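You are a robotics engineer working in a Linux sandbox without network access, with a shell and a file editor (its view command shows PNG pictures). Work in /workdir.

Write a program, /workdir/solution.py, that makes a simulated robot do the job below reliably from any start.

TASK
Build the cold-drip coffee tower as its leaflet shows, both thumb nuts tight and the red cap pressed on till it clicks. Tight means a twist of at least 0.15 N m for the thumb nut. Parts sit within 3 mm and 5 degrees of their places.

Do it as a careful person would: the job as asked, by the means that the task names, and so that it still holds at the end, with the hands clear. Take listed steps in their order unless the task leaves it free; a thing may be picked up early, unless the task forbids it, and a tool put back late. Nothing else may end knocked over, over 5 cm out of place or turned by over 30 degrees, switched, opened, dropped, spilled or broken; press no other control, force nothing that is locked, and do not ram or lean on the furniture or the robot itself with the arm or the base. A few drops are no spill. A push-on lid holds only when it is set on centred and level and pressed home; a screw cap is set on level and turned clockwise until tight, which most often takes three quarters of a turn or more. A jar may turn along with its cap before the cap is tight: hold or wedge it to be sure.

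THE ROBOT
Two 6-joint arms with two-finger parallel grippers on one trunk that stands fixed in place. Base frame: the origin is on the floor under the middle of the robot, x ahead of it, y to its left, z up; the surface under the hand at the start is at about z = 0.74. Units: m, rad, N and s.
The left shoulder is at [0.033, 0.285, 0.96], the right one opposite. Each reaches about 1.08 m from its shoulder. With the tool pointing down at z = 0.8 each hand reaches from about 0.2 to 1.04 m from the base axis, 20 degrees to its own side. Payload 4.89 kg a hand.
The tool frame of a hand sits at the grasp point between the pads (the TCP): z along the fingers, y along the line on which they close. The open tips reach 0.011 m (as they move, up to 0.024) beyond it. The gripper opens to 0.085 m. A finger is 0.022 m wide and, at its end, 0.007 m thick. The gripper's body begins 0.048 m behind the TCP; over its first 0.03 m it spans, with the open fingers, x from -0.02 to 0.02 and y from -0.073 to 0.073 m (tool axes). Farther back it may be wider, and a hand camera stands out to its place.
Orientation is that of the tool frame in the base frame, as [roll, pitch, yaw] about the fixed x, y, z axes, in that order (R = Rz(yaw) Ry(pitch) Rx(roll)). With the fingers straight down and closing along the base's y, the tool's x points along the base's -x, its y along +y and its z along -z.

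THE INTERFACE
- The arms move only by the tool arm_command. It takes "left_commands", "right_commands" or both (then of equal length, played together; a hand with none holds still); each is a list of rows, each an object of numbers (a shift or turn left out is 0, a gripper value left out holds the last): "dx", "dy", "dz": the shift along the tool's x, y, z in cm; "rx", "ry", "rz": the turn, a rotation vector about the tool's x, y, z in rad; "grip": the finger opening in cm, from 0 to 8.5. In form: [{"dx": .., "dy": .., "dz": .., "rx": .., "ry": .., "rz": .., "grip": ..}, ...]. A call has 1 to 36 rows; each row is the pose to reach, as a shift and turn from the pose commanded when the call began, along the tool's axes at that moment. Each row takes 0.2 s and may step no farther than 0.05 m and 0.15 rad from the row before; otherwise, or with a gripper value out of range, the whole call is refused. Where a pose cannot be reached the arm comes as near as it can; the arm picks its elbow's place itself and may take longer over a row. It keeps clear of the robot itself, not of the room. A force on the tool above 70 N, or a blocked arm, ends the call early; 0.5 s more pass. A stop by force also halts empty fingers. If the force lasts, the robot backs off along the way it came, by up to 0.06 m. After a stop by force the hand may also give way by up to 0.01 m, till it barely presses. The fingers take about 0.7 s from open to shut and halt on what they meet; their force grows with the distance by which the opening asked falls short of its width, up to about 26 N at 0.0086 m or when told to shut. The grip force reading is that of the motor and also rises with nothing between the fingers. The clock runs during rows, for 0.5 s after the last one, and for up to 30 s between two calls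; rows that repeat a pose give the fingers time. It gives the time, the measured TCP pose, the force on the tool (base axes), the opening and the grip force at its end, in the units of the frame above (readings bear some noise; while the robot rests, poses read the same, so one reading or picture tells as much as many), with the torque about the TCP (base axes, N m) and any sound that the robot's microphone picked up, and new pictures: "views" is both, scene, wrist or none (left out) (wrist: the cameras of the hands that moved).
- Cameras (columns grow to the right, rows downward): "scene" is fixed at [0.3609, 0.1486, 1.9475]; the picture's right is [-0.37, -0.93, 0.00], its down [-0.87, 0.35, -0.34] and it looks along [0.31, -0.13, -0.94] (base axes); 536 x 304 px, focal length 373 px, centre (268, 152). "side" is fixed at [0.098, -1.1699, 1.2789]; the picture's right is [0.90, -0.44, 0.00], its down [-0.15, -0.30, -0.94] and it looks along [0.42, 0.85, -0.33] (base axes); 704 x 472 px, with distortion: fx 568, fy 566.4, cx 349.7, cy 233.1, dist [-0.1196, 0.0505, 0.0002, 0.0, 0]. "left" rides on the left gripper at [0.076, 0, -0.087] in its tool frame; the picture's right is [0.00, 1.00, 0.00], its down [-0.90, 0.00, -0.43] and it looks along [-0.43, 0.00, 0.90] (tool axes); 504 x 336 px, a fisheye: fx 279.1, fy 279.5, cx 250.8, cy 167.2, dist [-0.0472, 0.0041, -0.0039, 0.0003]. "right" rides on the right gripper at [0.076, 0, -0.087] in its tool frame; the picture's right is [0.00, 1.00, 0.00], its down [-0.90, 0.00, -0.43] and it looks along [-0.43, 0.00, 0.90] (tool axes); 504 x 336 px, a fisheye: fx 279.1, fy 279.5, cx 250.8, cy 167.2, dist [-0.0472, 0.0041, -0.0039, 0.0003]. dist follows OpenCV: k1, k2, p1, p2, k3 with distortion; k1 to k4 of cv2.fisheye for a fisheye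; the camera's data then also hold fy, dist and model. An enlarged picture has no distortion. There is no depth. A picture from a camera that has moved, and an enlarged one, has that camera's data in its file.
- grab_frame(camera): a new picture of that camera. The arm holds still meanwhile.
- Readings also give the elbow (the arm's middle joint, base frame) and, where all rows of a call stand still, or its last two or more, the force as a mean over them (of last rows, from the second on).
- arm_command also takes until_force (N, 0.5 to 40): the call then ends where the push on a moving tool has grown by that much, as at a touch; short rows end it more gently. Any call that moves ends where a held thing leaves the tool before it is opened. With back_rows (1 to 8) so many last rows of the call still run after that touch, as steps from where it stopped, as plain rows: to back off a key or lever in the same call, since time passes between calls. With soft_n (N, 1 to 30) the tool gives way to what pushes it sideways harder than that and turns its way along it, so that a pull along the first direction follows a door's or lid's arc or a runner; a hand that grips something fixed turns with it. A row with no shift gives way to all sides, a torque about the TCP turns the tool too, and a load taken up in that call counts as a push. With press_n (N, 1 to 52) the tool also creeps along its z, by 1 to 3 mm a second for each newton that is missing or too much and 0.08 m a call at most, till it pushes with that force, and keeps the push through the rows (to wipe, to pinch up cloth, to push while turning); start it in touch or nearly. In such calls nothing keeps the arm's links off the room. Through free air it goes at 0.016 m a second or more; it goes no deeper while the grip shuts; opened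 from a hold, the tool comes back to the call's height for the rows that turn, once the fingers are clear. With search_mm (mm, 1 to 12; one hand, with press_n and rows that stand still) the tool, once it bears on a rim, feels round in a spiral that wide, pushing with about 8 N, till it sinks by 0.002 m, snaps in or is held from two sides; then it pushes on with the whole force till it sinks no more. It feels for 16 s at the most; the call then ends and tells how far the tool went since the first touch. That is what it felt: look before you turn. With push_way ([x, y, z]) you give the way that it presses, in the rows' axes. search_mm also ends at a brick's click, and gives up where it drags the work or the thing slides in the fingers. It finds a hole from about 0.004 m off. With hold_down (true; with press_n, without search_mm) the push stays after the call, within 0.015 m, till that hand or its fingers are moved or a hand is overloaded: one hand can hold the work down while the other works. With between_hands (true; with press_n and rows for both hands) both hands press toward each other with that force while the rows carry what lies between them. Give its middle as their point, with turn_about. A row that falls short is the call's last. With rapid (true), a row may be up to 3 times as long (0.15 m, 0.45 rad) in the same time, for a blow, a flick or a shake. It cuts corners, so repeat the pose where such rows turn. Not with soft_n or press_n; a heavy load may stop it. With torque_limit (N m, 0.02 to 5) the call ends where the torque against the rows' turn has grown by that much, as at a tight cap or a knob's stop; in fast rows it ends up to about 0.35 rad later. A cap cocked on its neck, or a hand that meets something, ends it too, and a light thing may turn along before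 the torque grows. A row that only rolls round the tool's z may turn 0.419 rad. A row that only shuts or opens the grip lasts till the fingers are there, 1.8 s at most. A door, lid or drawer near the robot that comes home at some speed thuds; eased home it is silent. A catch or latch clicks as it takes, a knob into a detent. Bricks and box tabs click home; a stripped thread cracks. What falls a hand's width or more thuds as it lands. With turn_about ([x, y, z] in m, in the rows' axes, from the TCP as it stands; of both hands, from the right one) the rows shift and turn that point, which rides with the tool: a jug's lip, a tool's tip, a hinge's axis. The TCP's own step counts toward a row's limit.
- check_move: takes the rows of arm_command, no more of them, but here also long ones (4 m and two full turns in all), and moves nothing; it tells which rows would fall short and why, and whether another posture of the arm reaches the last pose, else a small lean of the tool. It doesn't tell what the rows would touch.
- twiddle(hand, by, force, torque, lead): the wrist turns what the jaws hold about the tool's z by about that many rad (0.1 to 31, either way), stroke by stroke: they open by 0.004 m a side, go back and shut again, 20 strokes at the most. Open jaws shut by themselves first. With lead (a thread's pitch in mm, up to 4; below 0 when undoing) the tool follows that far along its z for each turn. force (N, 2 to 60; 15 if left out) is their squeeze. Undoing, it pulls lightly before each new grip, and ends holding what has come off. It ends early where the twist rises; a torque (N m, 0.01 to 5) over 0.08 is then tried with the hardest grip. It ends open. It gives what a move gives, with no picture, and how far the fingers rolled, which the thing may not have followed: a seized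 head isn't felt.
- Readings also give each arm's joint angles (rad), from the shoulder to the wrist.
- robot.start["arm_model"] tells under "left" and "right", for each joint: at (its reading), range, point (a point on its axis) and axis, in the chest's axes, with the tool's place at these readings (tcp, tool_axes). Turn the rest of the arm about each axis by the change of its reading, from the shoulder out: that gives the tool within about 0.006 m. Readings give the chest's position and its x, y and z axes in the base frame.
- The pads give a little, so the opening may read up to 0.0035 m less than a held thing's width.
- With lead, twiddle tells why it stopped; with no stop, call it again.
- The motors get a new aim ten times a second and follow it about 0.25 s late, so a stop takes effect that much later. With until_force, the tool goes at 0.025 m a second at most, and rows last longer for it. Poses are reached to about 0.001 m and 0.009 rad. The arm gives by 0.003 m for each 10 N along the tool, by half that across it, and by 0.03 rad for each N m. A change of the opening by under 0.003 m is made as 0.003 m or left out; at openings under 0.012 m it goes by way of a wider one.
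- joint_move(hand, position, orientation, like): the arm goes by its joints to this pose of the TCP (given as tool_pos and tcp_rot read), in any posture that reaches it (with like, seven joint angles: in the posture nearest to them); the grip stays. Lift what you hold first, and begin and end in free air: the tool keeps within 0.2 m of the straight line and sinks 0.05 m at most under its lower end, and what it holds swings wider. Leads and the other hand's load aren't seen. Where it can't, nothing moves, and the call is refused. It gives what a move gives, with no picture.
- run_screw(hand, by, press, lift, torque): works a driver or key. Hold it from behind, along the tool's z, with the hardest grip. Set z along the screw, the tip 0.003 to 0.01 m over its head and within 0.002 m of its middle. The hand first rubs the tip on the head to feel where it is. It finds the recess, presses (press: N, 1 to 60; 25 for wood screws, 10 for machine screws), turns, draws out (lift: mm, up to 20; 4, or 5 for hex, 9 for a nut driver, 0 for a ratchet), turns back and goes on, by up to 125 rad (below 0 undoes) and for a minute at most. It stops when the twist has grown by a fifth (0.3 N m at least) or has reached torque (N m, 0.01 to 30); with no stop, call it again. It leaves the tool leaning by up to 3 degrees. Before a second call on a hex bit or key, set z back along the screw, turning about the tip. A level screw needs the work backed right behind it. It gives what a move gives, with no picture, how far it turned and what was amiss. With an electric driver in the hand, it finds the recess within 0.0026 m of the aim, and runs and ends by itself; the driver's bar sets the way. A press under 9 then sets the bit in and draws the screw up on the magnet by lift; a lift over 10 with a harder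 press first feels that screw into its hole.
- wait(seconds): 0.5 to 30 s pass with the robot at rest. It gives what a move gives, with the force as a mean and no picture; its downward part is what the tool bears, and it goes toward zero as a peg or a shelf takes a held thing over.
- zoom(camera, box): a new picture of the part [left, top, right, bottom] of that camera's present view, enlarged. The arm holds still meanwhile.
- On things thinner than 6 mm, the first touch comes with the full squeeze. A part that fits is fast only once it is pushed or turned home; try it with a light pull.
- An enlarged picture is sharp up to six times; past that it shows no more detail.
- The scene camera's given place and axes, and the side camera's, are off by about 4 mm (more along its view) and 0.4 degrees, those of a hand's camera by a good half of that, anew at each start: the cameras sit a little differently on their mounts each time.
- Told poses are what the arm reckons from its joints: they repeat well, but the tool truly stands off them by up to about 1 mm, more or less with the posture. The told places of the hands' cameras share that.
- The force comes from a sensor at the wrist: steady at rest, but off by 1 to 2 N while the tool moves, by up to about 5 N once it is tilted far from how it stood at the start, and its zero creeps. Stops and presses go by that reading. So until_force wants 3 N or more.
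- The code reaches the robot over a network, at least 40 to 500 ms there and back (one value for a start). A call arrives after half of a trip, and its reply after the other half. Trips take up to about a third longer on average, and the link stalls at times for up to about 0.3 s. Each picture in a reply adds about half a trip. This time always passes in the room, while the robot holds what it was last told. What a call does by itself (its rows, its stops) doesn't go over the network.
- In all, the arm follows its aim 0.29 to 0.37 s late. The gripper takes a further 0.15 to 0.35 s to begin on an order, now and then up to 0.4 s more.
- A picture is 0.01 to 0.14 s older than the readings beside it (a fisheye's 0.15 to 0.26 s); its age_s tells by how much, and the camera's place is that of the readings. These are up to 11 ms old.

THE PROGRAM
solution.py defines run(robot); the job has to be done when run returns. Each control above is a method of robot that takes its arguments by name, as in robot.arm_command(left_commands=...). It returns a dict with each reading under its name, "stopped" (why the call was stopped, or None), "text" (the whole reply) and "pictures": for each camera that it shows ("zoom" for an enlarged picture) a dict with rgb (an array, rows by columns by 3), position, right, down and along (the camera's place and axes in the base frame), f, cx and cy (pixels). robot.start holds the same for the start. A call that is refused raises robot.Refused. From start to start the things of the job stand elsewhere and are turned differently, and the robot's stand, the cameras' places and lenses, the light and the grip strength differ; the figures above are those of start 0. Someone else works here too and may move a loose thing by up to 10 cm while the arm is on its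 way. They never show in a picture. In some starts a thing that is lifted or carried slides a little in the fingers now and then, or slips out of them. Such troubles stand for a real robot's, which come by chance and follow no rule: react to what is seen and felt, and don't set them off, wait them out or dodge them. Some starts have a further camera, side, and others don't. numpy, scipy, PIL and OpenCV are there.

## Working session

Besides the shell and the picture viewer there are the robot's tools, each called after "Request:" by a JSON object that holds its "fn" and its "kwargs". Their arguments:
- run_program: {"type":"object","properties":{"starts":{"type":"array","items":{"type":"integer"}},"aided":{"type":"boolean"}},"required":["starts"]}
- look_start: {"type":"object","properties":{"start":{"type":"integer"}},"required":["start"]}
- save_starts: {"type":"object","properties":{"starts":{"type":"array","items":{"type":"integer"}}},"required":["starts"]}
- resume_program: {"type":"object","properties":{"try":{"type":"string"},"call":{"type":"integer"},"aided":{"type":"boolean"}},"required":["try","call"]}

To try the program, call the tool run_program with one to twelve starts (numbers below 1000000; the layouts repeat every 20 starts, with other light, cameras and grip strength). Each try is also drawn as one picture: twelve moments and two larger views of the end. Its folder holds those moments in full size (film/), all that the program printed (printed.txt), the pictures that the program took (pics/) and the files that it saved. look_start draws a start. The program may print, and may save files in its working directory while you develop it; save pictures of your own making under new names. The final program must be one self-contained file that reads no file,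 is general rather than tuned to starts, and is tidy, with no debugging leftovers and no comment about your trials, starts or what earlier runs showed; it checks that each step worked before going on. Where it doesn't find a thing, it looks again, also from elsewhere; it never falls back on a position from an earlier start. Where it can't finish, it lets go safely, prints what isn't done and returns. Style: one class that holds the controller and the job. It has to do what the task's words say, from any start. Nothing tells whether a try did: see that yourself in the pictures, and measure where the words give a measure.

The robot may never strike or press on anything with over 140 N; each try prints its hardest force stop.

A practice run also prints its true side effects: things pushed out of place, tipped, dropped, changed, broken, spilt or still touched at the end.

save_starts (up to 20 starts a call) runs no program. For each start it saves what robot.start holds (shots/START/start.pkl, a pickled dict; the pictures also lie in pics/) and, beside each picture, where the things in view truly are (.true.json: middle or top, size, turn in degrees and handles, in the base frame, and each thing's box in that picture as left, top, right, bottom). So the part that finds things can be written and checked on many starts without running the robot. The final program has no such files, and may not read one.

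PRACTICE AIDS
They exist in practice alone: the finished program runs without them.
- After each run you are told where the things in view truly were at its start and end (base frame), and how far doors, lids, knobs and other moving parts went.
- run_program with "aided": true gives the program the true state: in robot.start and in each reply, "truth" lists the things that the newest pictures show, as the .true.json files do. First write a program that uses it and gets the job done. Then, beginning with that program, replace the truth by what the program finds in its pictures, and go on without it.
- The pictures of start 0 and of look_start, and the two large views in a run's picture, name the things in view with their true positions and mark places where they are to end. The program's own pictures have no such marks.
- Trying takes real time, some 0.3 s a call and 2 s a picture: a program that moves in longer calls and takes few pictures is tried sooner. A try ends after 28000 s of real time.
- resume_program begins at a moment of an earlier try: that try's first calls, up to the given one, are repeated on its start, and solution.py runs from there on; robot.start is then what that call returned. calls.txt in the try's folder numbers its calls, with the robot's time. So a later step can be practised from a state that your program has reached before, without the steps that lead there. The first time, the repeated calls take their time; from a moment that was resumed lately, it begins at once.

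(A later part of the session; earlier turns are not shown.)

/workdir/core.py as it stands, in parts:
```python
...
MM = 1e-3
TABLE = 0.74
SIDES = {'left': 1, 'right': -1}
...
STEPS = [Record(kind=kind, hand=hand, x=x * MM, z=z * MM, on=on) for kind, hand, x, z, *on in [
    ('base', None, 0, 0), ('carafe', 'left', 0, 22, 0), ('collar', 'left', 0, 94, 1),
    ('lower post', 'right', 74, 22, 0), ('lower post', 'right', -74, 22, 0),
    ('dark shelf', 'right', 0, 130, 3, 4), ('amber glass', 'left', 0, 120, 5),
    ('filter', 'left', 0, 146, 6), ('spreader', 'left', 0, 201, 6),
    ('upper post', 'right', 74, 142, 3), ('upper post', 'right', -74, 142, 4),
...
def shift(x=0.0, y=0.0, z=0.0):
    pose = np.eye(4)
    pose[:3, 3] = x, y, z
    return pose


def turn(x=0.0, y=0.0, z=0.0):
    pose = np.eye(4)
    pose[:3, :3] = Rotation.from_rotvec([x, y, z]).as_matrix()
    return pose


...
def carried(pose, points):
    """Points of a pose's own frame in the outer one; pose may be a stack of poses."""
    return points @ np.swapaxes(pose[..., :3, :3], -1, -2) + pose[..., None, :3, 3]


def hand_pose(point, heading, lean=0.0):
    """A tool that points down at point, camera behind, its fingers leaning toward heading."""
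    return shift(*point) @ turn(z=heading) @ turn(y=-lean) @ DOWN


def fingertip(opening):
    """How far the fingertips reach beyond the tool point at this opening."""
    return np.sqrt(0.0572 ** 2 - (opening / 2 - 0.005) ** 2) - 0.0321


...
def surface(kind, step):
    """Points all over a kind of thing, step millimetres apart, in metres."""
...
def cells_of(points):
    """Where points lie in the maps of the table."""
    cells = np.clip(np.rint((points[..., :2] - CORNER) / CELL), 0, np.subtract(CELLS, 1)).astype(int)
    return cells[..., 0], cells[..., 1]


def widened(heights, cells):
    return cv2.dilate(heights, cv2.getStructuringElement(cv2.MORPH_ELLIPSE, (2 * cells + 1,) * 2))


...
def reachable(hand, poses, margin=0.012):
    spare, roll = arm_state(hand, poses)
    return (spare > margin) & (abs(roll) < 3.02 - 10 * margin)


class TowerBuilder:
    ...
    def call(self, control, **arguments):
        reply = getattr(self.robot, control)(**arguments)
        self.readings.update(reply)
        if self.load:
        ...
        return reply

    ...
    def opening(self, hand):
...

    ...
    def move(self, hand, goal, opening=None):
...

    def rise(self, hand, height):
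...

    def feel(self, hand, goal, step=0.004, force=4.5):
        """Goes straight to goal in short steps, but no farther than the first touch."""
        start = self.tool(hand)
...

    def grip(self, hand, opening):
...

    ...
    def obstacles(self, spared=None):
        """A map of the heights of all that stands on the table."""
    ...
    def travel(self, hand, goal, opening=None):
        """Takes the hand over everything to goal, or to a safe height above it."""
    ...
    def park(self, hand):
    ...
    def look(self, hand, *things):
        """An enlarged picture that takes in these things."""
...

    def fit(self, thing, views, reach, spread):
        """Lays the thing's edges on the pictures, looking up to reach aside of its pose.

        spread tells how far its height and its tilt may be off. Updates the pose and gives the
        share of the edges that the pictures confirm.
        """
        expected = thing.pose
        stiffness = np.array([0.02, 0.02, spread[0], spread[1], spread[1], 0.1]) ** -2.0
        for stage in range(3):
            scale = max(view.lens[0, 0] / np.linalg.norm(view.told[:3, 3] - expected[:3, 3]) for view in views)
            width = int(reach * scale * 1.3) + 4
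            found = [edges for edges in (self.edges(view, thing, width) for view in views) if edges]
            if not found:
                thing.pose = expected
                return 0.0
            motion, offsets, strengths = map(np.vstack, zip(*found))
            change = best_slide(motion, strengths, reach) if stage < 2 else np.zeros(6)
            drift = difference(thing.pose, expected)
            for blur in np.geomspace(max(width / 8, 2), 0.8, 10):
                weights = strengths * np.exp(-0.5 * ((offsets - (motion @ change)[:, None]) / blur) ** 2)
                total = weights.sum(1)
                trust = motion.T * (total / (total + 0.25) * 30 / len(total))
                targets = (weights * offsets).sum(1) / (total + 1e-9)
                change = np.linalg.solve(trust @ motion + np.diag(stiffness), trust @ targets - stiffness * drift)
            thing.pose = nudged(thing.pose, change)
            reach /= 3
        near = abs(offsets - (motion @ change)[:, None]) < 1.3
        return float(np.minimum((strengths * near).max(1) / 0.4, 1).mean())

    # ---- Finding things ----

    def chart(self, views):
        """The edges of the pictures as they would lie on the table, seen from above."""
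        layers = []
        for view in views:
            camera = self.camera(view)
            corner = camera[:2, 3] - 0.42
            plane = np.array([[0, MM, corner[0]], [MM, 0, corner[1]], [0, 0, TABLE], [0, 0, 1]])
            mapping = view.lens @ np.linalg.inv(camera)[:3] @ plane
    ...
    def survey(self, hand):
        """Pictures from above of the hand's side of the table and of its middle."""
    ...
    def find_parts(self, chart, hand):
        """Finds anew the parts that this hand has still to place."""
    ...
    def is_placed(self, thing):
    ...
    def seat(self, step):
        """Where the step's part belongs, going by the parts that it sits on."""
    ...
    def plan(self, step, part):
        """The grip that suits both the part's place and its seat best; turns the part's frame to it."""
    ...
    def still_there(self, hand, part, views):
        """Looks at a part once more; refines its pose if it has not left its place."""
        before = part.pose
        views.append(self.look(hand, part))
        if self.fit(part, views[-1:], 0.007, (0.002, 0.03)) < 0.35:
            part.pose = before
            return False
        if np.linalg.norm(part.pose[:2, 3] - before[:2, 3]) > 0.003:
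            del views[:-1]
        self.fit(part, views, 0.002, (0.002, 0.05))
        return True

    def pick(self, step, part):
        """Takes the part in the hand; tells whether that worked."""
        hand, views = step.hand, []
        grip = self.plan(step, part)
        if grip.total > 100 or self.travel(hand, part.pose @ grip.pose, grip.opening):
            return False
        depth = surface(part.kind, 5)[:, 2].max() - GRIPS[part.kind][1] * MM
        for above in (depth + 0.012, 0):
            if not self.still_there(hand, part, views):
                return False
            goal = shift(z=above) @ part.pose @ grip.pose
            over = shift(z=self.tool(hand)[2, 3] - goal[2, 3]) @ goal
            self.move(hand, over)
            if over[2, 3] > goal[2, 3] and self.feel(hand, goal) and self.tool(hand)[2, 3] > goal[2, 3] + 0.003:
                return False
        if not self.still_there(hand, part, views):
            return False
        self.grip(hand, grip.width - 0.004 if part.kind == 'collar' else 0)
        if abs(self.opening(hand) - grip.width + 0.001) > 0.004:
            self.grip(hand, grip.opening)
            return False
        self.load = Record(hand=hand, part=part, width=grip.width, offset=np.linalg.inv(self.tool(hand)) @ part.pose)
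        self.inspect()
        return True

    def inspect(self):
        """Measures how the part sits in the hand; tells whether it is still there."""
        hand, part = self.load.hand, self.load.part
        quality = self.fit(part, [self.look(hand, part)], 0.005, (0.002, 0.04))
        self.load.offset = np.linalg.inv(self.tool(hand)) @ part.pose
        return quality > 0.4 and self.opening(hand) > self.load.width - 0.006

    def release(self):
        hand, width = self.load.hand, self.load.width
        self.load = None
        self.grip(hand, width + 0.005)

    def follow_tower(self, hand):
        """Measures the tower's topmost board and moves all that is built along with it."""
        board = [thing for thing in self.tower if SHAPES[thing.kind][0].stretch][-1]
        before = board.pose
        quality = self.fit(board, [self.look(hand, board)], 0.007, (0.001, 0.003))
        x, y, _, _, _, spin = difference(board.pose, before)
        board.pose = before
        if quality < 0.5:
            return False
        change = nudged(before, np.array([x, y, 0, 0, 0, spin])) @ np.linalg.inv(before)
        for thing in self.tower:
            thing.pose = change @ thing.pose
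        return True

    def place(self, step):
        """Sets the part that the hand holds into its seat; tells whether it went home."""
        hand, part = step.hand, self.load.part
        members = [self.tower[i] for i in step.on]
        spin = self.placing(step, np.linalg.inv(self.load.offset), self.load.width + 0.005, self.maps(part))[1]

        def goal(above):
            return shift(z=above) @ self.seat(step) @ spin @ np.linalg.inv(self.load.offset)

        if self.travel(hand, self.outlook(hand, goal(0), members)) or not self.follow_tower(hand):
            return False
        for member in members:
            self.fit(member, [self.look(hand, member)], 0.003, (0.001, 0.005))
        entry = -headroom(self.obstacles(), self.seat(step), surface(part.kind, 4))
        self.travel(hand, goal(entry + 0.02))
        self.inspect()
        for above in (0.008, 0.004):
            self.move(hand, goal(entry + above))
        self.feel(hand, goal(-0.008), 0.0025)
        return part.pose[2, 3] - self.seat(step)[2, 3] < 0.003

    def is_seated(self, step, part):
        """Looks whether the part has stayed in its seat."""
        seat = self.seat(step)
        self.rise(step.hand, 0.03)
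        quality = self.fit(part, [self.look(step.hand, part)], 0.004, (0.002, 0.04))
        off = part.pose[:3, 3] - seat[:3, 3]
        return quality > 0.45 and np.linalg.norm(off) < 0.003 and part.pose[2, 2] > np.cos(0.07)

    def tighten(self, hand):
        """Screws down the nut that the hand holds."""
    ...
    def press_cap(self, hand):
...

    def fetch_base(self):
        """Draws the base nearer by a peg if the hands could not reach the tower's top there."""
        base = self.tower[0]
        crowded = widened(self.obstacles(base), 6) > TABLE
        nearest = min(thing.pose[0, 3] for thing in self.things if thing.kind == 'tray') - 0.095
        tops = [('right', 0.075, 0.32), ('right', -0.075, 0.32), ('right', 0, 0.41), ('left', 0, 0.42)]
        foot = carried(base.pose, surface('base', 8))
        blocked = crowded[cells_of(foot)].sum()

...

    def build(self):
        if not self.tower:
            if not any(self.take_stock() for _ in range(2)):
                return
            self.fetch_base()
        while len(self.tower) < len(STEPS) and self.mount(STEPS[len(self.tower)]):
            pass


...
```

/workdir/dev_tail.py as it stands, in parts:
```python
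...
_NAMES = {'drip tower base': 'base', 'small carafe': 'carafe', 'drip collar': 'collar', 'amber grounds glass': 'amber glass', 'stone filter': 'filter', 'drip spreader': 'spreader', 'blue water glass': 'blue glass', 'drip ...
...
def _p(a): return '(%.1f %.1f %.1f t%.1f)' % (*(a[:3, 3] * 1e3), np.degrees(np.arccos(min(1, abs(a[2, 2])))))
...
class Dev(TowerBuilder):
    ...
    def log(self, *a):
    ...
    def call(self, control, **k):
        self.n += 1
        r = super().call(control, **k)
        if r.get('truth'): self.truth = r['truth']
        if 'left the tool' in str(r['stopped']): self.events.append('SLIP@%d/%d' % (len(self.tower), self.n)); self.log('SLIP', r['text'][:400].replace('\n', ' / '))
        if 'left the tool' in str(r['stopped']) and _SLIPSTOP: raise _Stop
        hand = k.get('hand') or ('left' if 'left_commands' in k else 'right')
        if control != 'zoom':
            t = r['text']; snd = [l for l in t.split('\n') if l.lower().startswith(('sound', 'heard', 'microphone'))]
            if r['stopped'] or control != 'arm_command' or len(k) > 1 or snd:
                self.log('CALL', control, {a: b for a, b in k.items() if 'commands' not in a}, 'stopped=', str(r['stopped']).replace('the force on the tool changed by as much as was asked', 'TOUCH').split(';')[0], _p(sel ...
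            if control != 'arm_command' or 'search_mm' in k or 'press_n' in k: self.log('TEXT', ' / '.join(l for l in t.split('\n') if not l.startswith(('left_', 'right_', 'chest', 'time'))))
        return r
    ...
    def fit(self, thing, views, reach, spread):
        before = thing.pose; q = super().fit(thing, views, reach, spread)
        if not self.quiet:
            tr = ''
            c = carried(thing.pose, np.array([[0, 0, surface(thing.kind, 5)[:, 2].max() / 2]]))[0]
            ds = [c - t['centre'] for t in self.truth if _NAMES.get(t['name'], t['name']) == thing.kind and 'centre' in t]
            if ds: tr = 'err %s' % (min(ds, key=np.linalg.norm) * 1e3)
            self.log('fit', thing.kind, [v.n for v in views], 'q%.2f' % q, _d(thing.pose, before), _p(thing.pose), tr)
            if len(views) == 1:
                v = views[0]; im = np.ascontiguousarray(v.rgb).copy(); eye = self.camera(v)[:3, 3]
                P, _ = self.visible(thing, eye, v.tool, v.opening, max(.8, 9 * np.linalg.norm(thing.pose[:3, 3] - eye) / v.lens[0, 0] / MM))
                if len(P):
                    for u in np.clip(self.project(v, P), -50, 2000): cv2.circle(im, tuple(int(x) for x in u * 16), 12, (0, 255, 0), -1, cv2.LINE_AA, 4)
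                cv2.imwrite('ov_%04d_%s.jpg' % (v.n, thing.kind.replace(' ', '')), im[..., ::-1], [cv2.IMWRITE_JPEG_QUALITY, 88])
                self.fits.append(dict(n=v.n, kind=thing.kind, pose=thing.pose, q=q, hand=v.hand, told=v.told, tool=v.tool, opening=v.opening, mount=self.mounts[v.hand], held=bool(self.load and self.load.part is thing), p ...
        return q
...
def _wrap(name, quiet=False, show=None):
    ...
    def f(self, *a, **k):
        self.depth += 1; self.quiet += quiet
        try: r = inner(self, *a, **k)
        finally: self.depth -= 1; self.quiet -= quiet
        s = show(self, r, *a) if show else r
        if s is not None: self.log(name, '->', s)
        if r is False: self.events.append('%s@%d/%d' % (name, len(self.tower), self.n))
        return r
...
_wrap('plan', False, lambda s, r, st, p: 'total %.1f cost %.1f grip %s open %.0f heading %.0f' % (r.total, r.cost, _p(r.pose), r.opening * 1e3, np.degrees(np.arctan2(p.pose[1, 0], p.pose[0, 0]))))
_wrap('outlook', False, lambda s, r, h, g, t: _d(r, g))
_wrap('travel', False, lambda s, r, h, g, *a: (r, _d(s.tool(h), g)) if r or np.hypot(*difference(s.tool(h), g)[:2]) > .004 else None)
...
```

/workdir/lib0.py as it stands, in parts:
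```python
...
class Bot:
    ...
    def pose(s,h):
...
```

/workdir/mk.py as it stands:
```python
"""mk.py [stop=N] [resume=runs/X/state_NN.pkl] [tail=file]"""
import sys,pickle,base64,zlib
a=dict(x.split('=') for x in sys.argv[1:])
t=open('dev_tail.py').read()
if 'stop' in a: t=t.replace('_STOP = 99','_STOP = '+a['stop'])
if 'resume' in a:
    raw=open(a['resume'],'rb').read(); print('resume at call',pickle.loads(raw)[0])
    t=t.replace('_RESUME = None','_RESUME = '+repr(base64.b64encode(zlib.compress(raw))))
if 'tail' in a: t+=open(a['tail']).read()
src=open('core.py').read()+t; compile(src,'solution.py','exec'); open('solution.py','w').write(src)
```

```bash
cd /workdir && python - <<'E'
s=open('core.py').read()

s=s.replace('''    # ---- Finding things ----
''','''    def best_fit(self, thing, views, reach, spread, starts):
        """Like fit, for the best of several poses to start from; the first is the likeliest."""
        results = []
        for thing.pose in starts:
            quality = self.fit(thing, views, reach, spread)
            results.append((quality - 0.015 * bool(results), quality, thing.pose))
        _, quality, thing.pose = max(results, key=lambda result: result[0])
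        return quality

    # ---- Finding things ----
''')
s=s.replace('''        if self.fit(part, views[-1:], 0.007, (0.002, 0.03)) < 0.35:
''','''        starts = [shift(z=z) @ before for z in (0, -0.0025, 0.0025)]
        if self.best_fit(part, views[-1:], 0.007, (0.002, 0.03), starts) < 0.45:
''')
old=s[s.index("        self.load = Record(hand=hand, part=part"):s.index("    def release(self):")]
new='''        offset = np.linalg.inv(self.tool(hand)) @ part.pose
        self.load = Record(hand=hand, part=part, width=grip.width, offset=offset, skew=np.eye(4))
        self.inspect()
        if part.kind == 'collar':
            # The soft collar looks displaced when it is squeezed; only later changes count.
            centred = shift(y=-offset[1, 3]) @ offset
            self.load.skew, self.load.offset = np.linalg.inv(self.load.offset) @ centred, centred
        return True

    def inspect(self):
        """Measures how the part sits in the hand; tells whether it is still there."""
        load, tool = self.load, self.tool(self.load.hand)
        held = load.offset @ np.linalg.inv(load.skew)
        starts = [shift(z=z) @ tool @ held for z in (0, -0.003, -0.006, -0.01, 0.003)]
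        starts += [tool @ turn(y=angle) @ held for angle in (0.08, -0.08)]
        quality = self.best_fit(load.part, [self.look(load.hand, load.part)], 0.005, (0.002, 0.04), starts)
        load.part.pose = load.part.pose @ load.skew
        load.offset = np.linalg.inv(tool) @ load.part.pose
        return quality > 0.45 and self.opening(load.hand) > load.width - 0.006

'''
s=s.replace(old,new)
old=s[s.index("    def fetch_base(self):"):s.index("    def build(self):")]
new='''    def base_shift(self):
        """The least shift of the base that brings the tower's top within reach of both hands."""
        base = self.tower[0]
        crowded = widened(self.obstacles(base), 6) > TABLE
        nearest = min(thing.pose[0, 3] for thing in self.things if thing.kind == 'tray') - 0.095
        tops = [('right', 0.074, 0.32), ('right', -0.074, 0.32), ('right', 0, 0.41), ('left', 0, 0.42)]
        foot = carried(base.pose, surface('base', 8))
        blocked = crowded[cells_of(foot)].sum()

        def suits(way):
            spots = [(hand, (shift(*way) @ base.pose @ [x, 0, z, 1])[:3]) for hand, x, z in tops]
            return (all(reachable(hand, hand_pose(spot, 0)) for hand, spot in spots)
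                    and base.pose[0, 3] + way[0] > min(nearest, base.pose[0, 3] - MM)
                    and all(crowded[cells_of(foot + way * t)].sum() <= blocked for t in (0.5, 1)))

        ways = np.array([(-x, y, 0) for x in range(22) for y in range(-14, 15)]) / 100
        return next(filter(suits, sorted(ways, key=np.linalg.norm)), ways[14])

    def fetch_base(self):
        """Draws the base nearer, with the fingertips inside its ring, if it stands too far away."""
        base = self.tower[0]
        for _ in range(3):
            way = self.base_shift()
            if not way.any():
                return
            heading = np.arctan2(way[1], way[0])
            hand = 'left' if base.pose[1, 3] > 0 else 'right'
            inside = hand_pose([0, 0, 0.022 + fingertip(0.04)], heading - SIDES[hand] * np.pi / 2)
            if self.travel(hand, shift(*base.pose[:3, 3]) @ inside, 0.04) or not self.follow_tower(hand):
                return
            self.move(hand, shift(*base.pose[:3, 3] + [0, 0, 0.03]) @ inside)
            self.feel(hand, shift(z=-0.036) @ self.tool(hand), 0.0025)
            if self.tool(hand)[2, 3] < TABLE + inside[2, 3] + 0.0025:
                self.feel(hand, shift(*way * (1 + 0.008 / np.linalg.norm(way))) @ self.tool(hand), force=25)
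                base.pose = shift(*way) @ base.pose
            self.rise(hand, 0.12)
            self.follow_tower(hand)

    def mount(self, step):
        """Does one step of the leaflet."""
        hand = step.hand
        self.park(next(other for other in SIDES if other != hand))
        for _ in range(4):
            loose = [thing for thing in self.things if thing.kind == step.kind and not self.is_placed(thing)]
            part = min(loose, key=lambda thing: self.plan(step, thing).total, default=None)
            if part is None or not self.pick(step, part):
                self.find_parts(self.chart(self.survey(hand)), hand)
                continue
            if not any(self.place(step) for _ in range(2)):
                return False
            if step.kind == 'nut':
                self.tighten(hand)
            elif step.kind == 'cap':
                self.press_cap(hand)
            else:
                self.release()
            self.is_seated(step, part)
            self.tower.append(part)
            return True
        return False

'''
s=s.replace(old,new)
s=s.replace("""        self.travel(hand, goal(entry + 0.02))
        self.inspect()
""","""        if self.travel(hand, goal(entry + 0.02)) or not self.inspect():
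            return False
""")
s=s.replace("""        return part.pose[2, 3] - self.seat(step)[2, 3] < 0.003
""","""        return part.pose[2, 3] - self.seat(step)[2, 3] < (0.02 if step.kind in ('nut', 'cap') else 0.004)
""")
s=s.replace("""        quality = self.fit(part, [self.look(step.hand, part)], 0.004, (0.002, 0.04))
""","""        starts = [part.pose, shift(z=seat[2, 3] - part.pose[2, 3]) @ part.pose, shift(z=0.003) @ part.pose]
        quality = self.best_fit(part, [self.look(step.hand, part)], 0.004, (0.002, 0.04), starts)
""")
s=s.replace("        return self.call('arm_command'","        return self.call('arm_command'")
s=s.replace("self.grip(hand, grip.width - 0.004 if","self.grip(hand, grip.width - 0.004 if")
open('core.py','w').write(s)

t=open('dev_tail.py').read()
t=t.replace("""    def fit(self, thing, views, reach, spread):
        before = thing.pose; q = super().fit(thing, views, reach, spread)
        if not self.quiet:""","""    def best_fit(self, thing, views, reach, spread, starts):
        self.quiet += 1; q = super().best_fit(thing, views, reach, spread, starts); self.quiet -= 1
        return self.report(thing, views, q, starts[0])
    def fit(self, thing, views, reach, spread):
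        before = thing.pose
        return self.report(thing, views, super().fit(thing, views, reach, spread), before)
    def report(self, thing, views, q, before):
        if not self.quiet:""")
t=t.replace("            if len(views) == 1:\n","            if len(views) > 1: pass\n            else:\n")
t=t.replace("if r is False:","if r is False or r is np.False_:")
t=t.replace("_wrap('outlook'","_wrap('base_shift', False, lambda s, r: r * 1e3)\n_wrap('outlook'")
t=t.replace("""        if 'left the tool' in str(r['stopped']) and _SLIPSTOP: raise _Stop
""","""        if 'left the tool' in str(r['stopped']) and _SLIPSTOP:
            self.load = None; h = 'left' if 'left' in r['stopped'].split('hand')[0] else 'right'
            self.call('wait', seconds=2); self.rise(h, 0.05); self.survey(h); self.log('TRUTH', [t for t in self.truth if _NAMES.get(t['name'], t['name']) == STEPS[len(self.tower)].kind]); raise _Stop
""")
t=t.replace("self.log('SLIP', r['text'][:400].replace('\\n', ' / '))","self.log('SLIP', r['stopped'], self.load and _p(self.load.part.pose))")
open('dev_tail.py','w').write(t)
E
python mk.py
```

```text
(no output)
```

Request:
{"fn": "run_program", "kwargs": {"starts": [3,8,10,13], "aided": true}}

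```text
start 3: the program ran to its end; ended at 171 s after 87 calls; force stops 0; side effects: drip carafe is still touched; picture: runs/014_start3/film.png
truly, at the start (base frame, m): drip tower base middle [0.779, 0.003, 0.763], turned -85.0 degrees; small carafe middle [0.892, 0.391, 0.784], turned -96.0 degrees; drip collar middle [0.697, 0.26, 0.753], turned -90.0 degrees; lower post middle [0.89, -0.23, 0.815], turned -90.0 degrees; upper post middle [0.89, -0.35, 0.805], turned -90.0 degrees; lower post middle [0.89, -0.29, 0.815], turned -90.0 degrees; upper post middle [0.89, -0.41, 0.805], turned -90.0 degrees; dark shelf middle [0.81, -0.315, 0.758], turned -90.0 degrees; pale shelf middle [0.718, -0.315, 0.758], turned -90.0 degrees; amber grounds glass middle [0.94, 0.272, 0.788], turned -73.0 degrees; stone filter middle [0.797, 0.435, 0.773], turned -47.0 degrees; drip spreader middle [0.713, 0.402, 0.754], turned -90.0 degrees; blue water glass middle [0.817, 0.311, 0.795], turned -90.0 degrees; drip valve middle [0.862, 0.234, 0.809], turned -90.0 degrees; tank lid middle [0.722, 0.33, 0.753], turned -90.0 degrees; thumb nut middle [0.634, -0.23, 0.752], turned 28.0 degrees
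truly, at the end (base frame, m): drip tower base middle [0.767, 0.002, 0.763], turned -85.0 degrees; small carafe middle [0.781, 0.041, 0.905], turned -121.0 degrees; drip collar middle [0.697, 0.26, 0.753], turned -90.0 degrees; lower post middle [0.89, -0.23, 0.815], turned -90.0 degrees; upper post middle [0.89, -0.35, 0.805], turned -90.0 degrees; lower post middle [0.89, -0.29, 0.815], turned -90.0 degrees; upper post middle [0.89, -0.41, 0.805], turned -90.0 degrees; dark shelf middle [0.81, -0.315, 0.758], turned -90.0 degrees; pale shelf middle [0.718, -0.315, 0.758], turned -90.0 degrees; amber grounds glass middle [0.94, 0.272, 0.788], turned -73.0 degrees; stone filter middle [0.797, 0.435, 0.773], turned -47.0 degrees; drip spreader middle [0.713, 0.402, 0.754], turned -90.0 degrees; blue water glass middle [0.817, 0.311, 0.795], turned -90.0 degrees; drip valve middle [0.862, 0.234, 0.809], turned -90.0 degrees; tank lid middle [0.722, 0.33, 0.753], turned -90.0 degrees; thumb nut middle [0.634, -0.23, 0.752], turned 28.0 degrees
steps 1 real 172 travel@0/2 travel@0/4 travel@0/5 travel@0/8 travel@0/11 travel@0/14 travel@0/17 travel@0/20 travel@0/21 travel@0/24 travel@0/27 travel@0/30 travel@0/33 travel@0/36 travel@0/43 travel@0/46 travel@0/50 travel@0/57 travel@0/60 travel@0/65 travel@1/66 follow_tower@1/72 travel@1/73 travel@1/84 follow_tower@1/85 place@1/85 travel@1/86 follow_tower@1/87 place@1/87

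start 8: the program ran to its end; ended at 382 s after 197 calls; force stops 0; side effects: drip shelf low is still touched; picture: runs/014_start8/film.png
truly, at the start (base frame, m): drip tower base middle [0.665, 0.098, 0.763], turned -56.0 degrees; small carafe middle [0.786, 0.446, 0.784], turned -176.0 degrees; drip collar middle [0.56, 0.345, 0.753], turned -90.0 degrees; lower post middle [0.79, -0.13, 0.815], turned -90.0 degrees; upper post middle [0.79, -0.25, 0.805], turned -90.0 degrees; lower post middle [0.79, -0.19, 0.815], turned -90.0 degrees; upper post middle [0.79, -0.31, 0.805], turned -90.0 degrees; dark shelf middle [0.71, -0.215, 0.758], turned -90.0 degrees; pale shelf middle [0.637, -0.21, 0.758], turned 88.0 degrees; amber grounds glass middle [0.811, 0.35, 0.788], turned -165.0 degrees; stone filter middle [0.675, 0.487, 0.773], turned -90.0 degrees; drip spreader middle [0.575, 0.573, 0.753], turned 3.0 degrees; blue water glass middle [0.658, 0.574, 0.791], turned -66.0 degrees; drip valve middle [0.725, 0.32, 0.809], turned -90.0 degrees; tank lid middle [0.553, 0.467, 0.753], turned 21.0 degrees; thumb nut middle [0.548, -0.135, 0.752], turned -90.0 degrees
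truly, at the end (base frame, m): drip tower base middle [0.665, 0.097, 0.763], turned -56.0 degrees; small carafe middle [0.664, 0.098, 0.802], turned 157.0 degrees; drip collar middle [0.664, 0.098, 0.843], turned -101.0 degrees; lower post middle [0.624, 0.158, 0.833], turned -146.0 degrees; upper post middle [0.79, -0.25, 0.805], turned -90.0 degrees; lower post middle [0.707, 0.035, 0.833], turned -57.0 degrees; upper post middle [0.79, -0.31, 0.805], turned -90.0 degrees; dark shelf middle [0.7, 0.046, 0.93], turned 124.0 degrees; pale shelf middle [0.637, -0.21, 0.758], turned 88.0 degrees; amber grounds glass middle [0.811, 0.35, 0.788], turned -165.0 degrees; stone filter middle [0.675, 0.487, 0.773], turned -90.0 degrees; drip spreader middle [0.575, 0.573, 0.753], turned 3.0 degrees; blue water glass middle [0.658, 0.574, 0.791], turned -66.0 degrees; drip valve middle [0.725, 0.32, 0.809], turned -90.0 degrees; tank lid middle [0.553, 0.467, 0.753], turned 21.0 degrees; thumb nut middle [0.548, -0.135, 0.752], turned -90.0 degrees
steps 5 real 403 travel@0/2 travel@0/4 travel@0/5 travel@0/8 travel@0/11 travel@0/14 travel@0/17 travel@0/20 travel@0/21 travel@0/24 travel@0/27 travel@0/30 travel@0/33 travel@0/36 travel@0/43 travel@0/46 travel@0/50 travel@0/57 travel@0/60 travel@0/65 travel@1/67 travel@1/74 travel@1/82 travel@1/89 travel@1/100 travel@1/103 travel@2/112 travel@2/124 travel@2/127 travel@3/136 travel@3/137 travel@3/147 travel@3/150 travel@4/159 travel@4/170 travel@4/173 travel@5/182 travel@5/194 follow_tower@5/195 place@5/195 travel@5/196 follow_tower@5/197 place@5/197

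start 10: the program ran to its end; ended at 1008 s after 499 calls; force stops 0; side effects: none; picture: runs/014_start10/film.png
truly, at the start (base frame, m): drip tower base middle [0.699, 0.023, 0.763], turned -101.0 degrees; small carafe middle [0.875, 0.437, 0.784], turned -90.0 degrees; drip collar middle [0.66, 0.295, 0.753], turned -90.0 degrees; lower post middle [0.89, -0.18, 0.815], turned -90.0 degrees; upper post middle [0.89, -0.3, 0.805], turned -90.0 degrees; lower post middle [0.89, -0.24, 0.815], turned -90.0 degrees; upper post middle [0.89, -0.36, 0.805], turned -90.0 degrees; dark shelf middle [0.81, -0.265, 0.758], turned -90.0 degrees; pale shelf middle [0.718, -0.265, 0.758], turned -90.0 degrees; amber grounds glass middle [0.878, 0.335, 0.788], turned -90.0 degrees; stone filter middle [0.684, 0.524, 0.769], turned -150.0 degrees; drip spreader middle [0.787, 0.522, 0.753], turned -57.0 degrees; blue water glass middle [0.794, 0.394, 0.795], turned 1.0 degrees; drip valve middle [0.825, 0.27, 0.809], turned -90.0 degrees; tank lid middle [0.682, 0.427, 0.753], turned -6.0 degrees; thumb nut middle [0.648, -0.185, 0.752], turned -90.0 degrees
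truly, at the end (base frame, m): drip tower base middle [0.699, 0.023, 0.763], turned -101.0 degrees; small carafe middle [0.699, 0.024, 0.802], turned -131.0 degrees; drip collar middle [0.698, 0.023, 0.843], turned -144.0 degrees; lower post middle [0.685, -0.049, 0.833], turned -104.0 degrees; upper post middle [0.685, -0.049, 0.943], turned -107.0 degrees; lower post middle [0.714, 0.096, 0.833], turned 166.0 degrees; upper post middle [0.714, 0.096, 0.943], turned -106.0 degrees; dark shelf middle [0.699, 0.024, 0.876], turned -101.0 degrees; pale shelf middle [0.698, 0.023, 0.988], turned -101.0 degrees; amber grounds glass middle [0.7, 0.024, 0.904], turned -116.0 degrees; stone filter middle [0.701, 0.023, 0.915], turned 169.0 degrees; drip spreader middle [0.699, 0.024, 0.951], turned -99.0 degrees; blue water glass middle [0.699, 0.023, 1.023], turned 4.0 degrees; drip valve middle [0.699, 0.023, 1.035], turned -26.0 degrees; tank lid middle [0.699, 0.023, 1.076], turned 13.0 degrees; thumb nut middle [0.685, -0.049, 1.003], turned 116.0 degrees
steps 18 real 1498 travel@0/2 travel@0/4 travel@0/5 travel@0/8 travel@0/11 travel@0/14 travel@0/17 travel@0/20 travel@0/21 travel@0/24 travel@0/27 travel@0/30 travel@0/33 travel@0/36 travel@0/43 travel@0/46 travel@0/50 travel@0/57 travel@0/60 travel@0/65 travel@1/66 travel@1/77 travel@1/80 travel@2/89 pick@2/94 travel@2/96 travel@2/99 travel@2/102 travel@2/105 travel@2/108 travel@2/111 travel@2/123 travel@2/126 travel@3/135 travel@3/147 travel@3/150 travel@4/159 travel@4/170 travel@4/173 travel@5/182 travel@5/193 travel@6/207 travel@6/208 travel@6/219 travel@6/222 travel@7/231 travel@7/242 travel@7/245 travel@8/254 travel@8/265 travel@8/268 travel@9/277 travel@9/278 travel@9/293 travel@10/302 travel@10/313 travel@10/317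 travel@11/326 travel@11/337 travel@11/341 travel@12/350 travel@12/362 travel@12/366 travel@13/387 travel@13/391 travel@14/400 travel@14/401 travel@14/411 travel@14/414 travel@15/434 travel@15/438 travel@16/448 travel@16/460 travel@16/464 travel@17/472 travel@17/473 travel@17/489

start 13: the program ran to its end; ended at 1030 s after 476 calls; force stops 0; side effects: none; picture: runs/014_start13/film.png
truly, at the start (base frame, m): drip tower base middle [0.572, 0.112, 0.763], turned -54.0 degrees; small carafe middle [0.76, 0.522, 0.784], turned -126.0 degrees; drip collar middle [0.532, 0.369, 0.753], turned -91.0 degrees; lower post middle [0.74, -0.13, 0.815], turned -90.0 degrees; upper post middle [0.74, -0.25, 0.805], turned -90.0 degrees; lower post middle [0.74, -0.19, 0.815], turned -90.0 degrees; upper post middle [0.74, -0.31, 0.805], turned -90.0 degrees; dark shelf middle [0.66, -0.215, 0.758], turned -90.0 degrees; pale shelf middle [0.568, -0.215, 0.758], turned -90.0 degrees; amber grounds glass middle [0.751, 0.406, 0.788], turned -91.0 degrees; stone filter middle [0.663, 0.539, 0.773], turned 93.0 degrees; drip spreader middle [0.55, 0.511, 0.754], turned -91.0 degrees; blue water glass middle [0.653, 0.419, 0.795], turned -91.0 degrees; drip valve middle [0.697, 0.341, 0.809], turned -91.0 degrees; tank lid middle [0.559, 0.439, 0.753], turned -91.0 degrees; thumb nut middle [0.497, -0.099, 0.752], turned -55.0 degrees
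truly, at the end (base frame, m): drip tower base middle [0.572, 0.112, 0.763], turned -54.0 degrees; small carafe middle [0.571, 0.112, 0.802], turned -166.0 degrees; drip collar middle [0.571, 0.111, 0.843], turned -147.0 degrees; lower post middle [0.529, 0.172, 0.833], turned -147.0 degrees; upper post middle [0.529, 0.172, 0.943], turned -150.0 degrees; lower post middle [0.615, 0.052, 0.833], turned -147.0 degrees; upper post middle [0.615, 0.052, 0.943], turned -60.0 degrees; dark shelf middle [0.572, 0.112, 0.876], turned 126.0 degrees; pale shelf middle [0.572, 0.112, 0.988], turned -54.0 degrees; amber grounds glass middle [0.572, 0.111, 0.904], turned -126.0 degrees; stone filter middle [0.572, 0.112, 0.915], turned 44.0 degrees; drip spreader middle [0.572, 0.111, 0.951], turned 170.0 degrees; blue water glass middle [0.573, 0.112, 1.023], turned -130.0 degrees; drip valve middle [0.573, 0.112, 1.035], turned -115.0 degrees; tank lid middle [0.572, 0.34, 0.753], turned -94.0 degrees; thumb nut middle [0.615, 0.052, 1.003], turned 170.0 degrees
steps 16 real 1506 travel@0/2 travel@0/4 travel@0/5 travel@0/8 travel@0/11 travel@0/14 travel@0/17 travel@0/20 travel@0/21 travel@0/24 travel@0/27 travel@0/30 travel@0/33 travel@0/36 travel@0/43 travel@0/46 travel@0/50 travel@0/57 travel@0/60 travel@0/65 travel@1/66 travel@1/77 travel@1/80 travel@2/89 travel@2/101 travel@2/104 travel@3/113 travel@3/114 travel@3/124 travel@3/127 travel@4/136 travel@4/147 travel@4/150 travel@5/159 travel@5/171 travel@6/185 travel@6/186 travel@6/197 travel@6/201 travel@7/210 travel@7/221 travel@7/224 travel@8/233 pick@8/240 travel@8/242 travel@8/245 travel@8/248 travel@8/251 travel@8/254 travel@8/257 travel@8/268 travel@8/271 travel@9/280 travel@9/281 travel@9/291 travel@9/295 travel@10/304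 travel@10/315 travel@10/319 travel@11/327 travel@11/338 travel@11/342 travel@12/350 travel@12/366 travel@13/375 travel@13/386 travel@13/390 travel@14/399 travel@14/400 travel@14/410 travel@14/414 travel@15/434 travel@15/437 travel@16/447 SLIP@16/458 travel@16/462 travel@16/465 travel@16/468 travel@16/471 travel@16/474
```

```bash
cd /workdir; wc -l core.py dev_tail.py mk.py; ls runs
```

```text
 1003 core.py
   96 dev_tail.py
   10 mk.py
 1109 total
002_start0
003_start0
004_start2
005_start2
006_start2
007_start2
007_start3
008_start0
008_start2
009_start0
009_start1
009_start10
009_start15
009_start16
009_start2
009_start3
009_start4
009_start5
009_start6
009_start7
009_start8
010_start0
010_start1
010_start10
010_start13
010_start15
010_start18
010_start4
010_start5
010_start6
010_start8
011_start0
011_start1
012_start0
013_start0
013_start10
013_start13
013_start3
013_start7
013_start8
014_start10
014_start13
014_start3
014_start8
```

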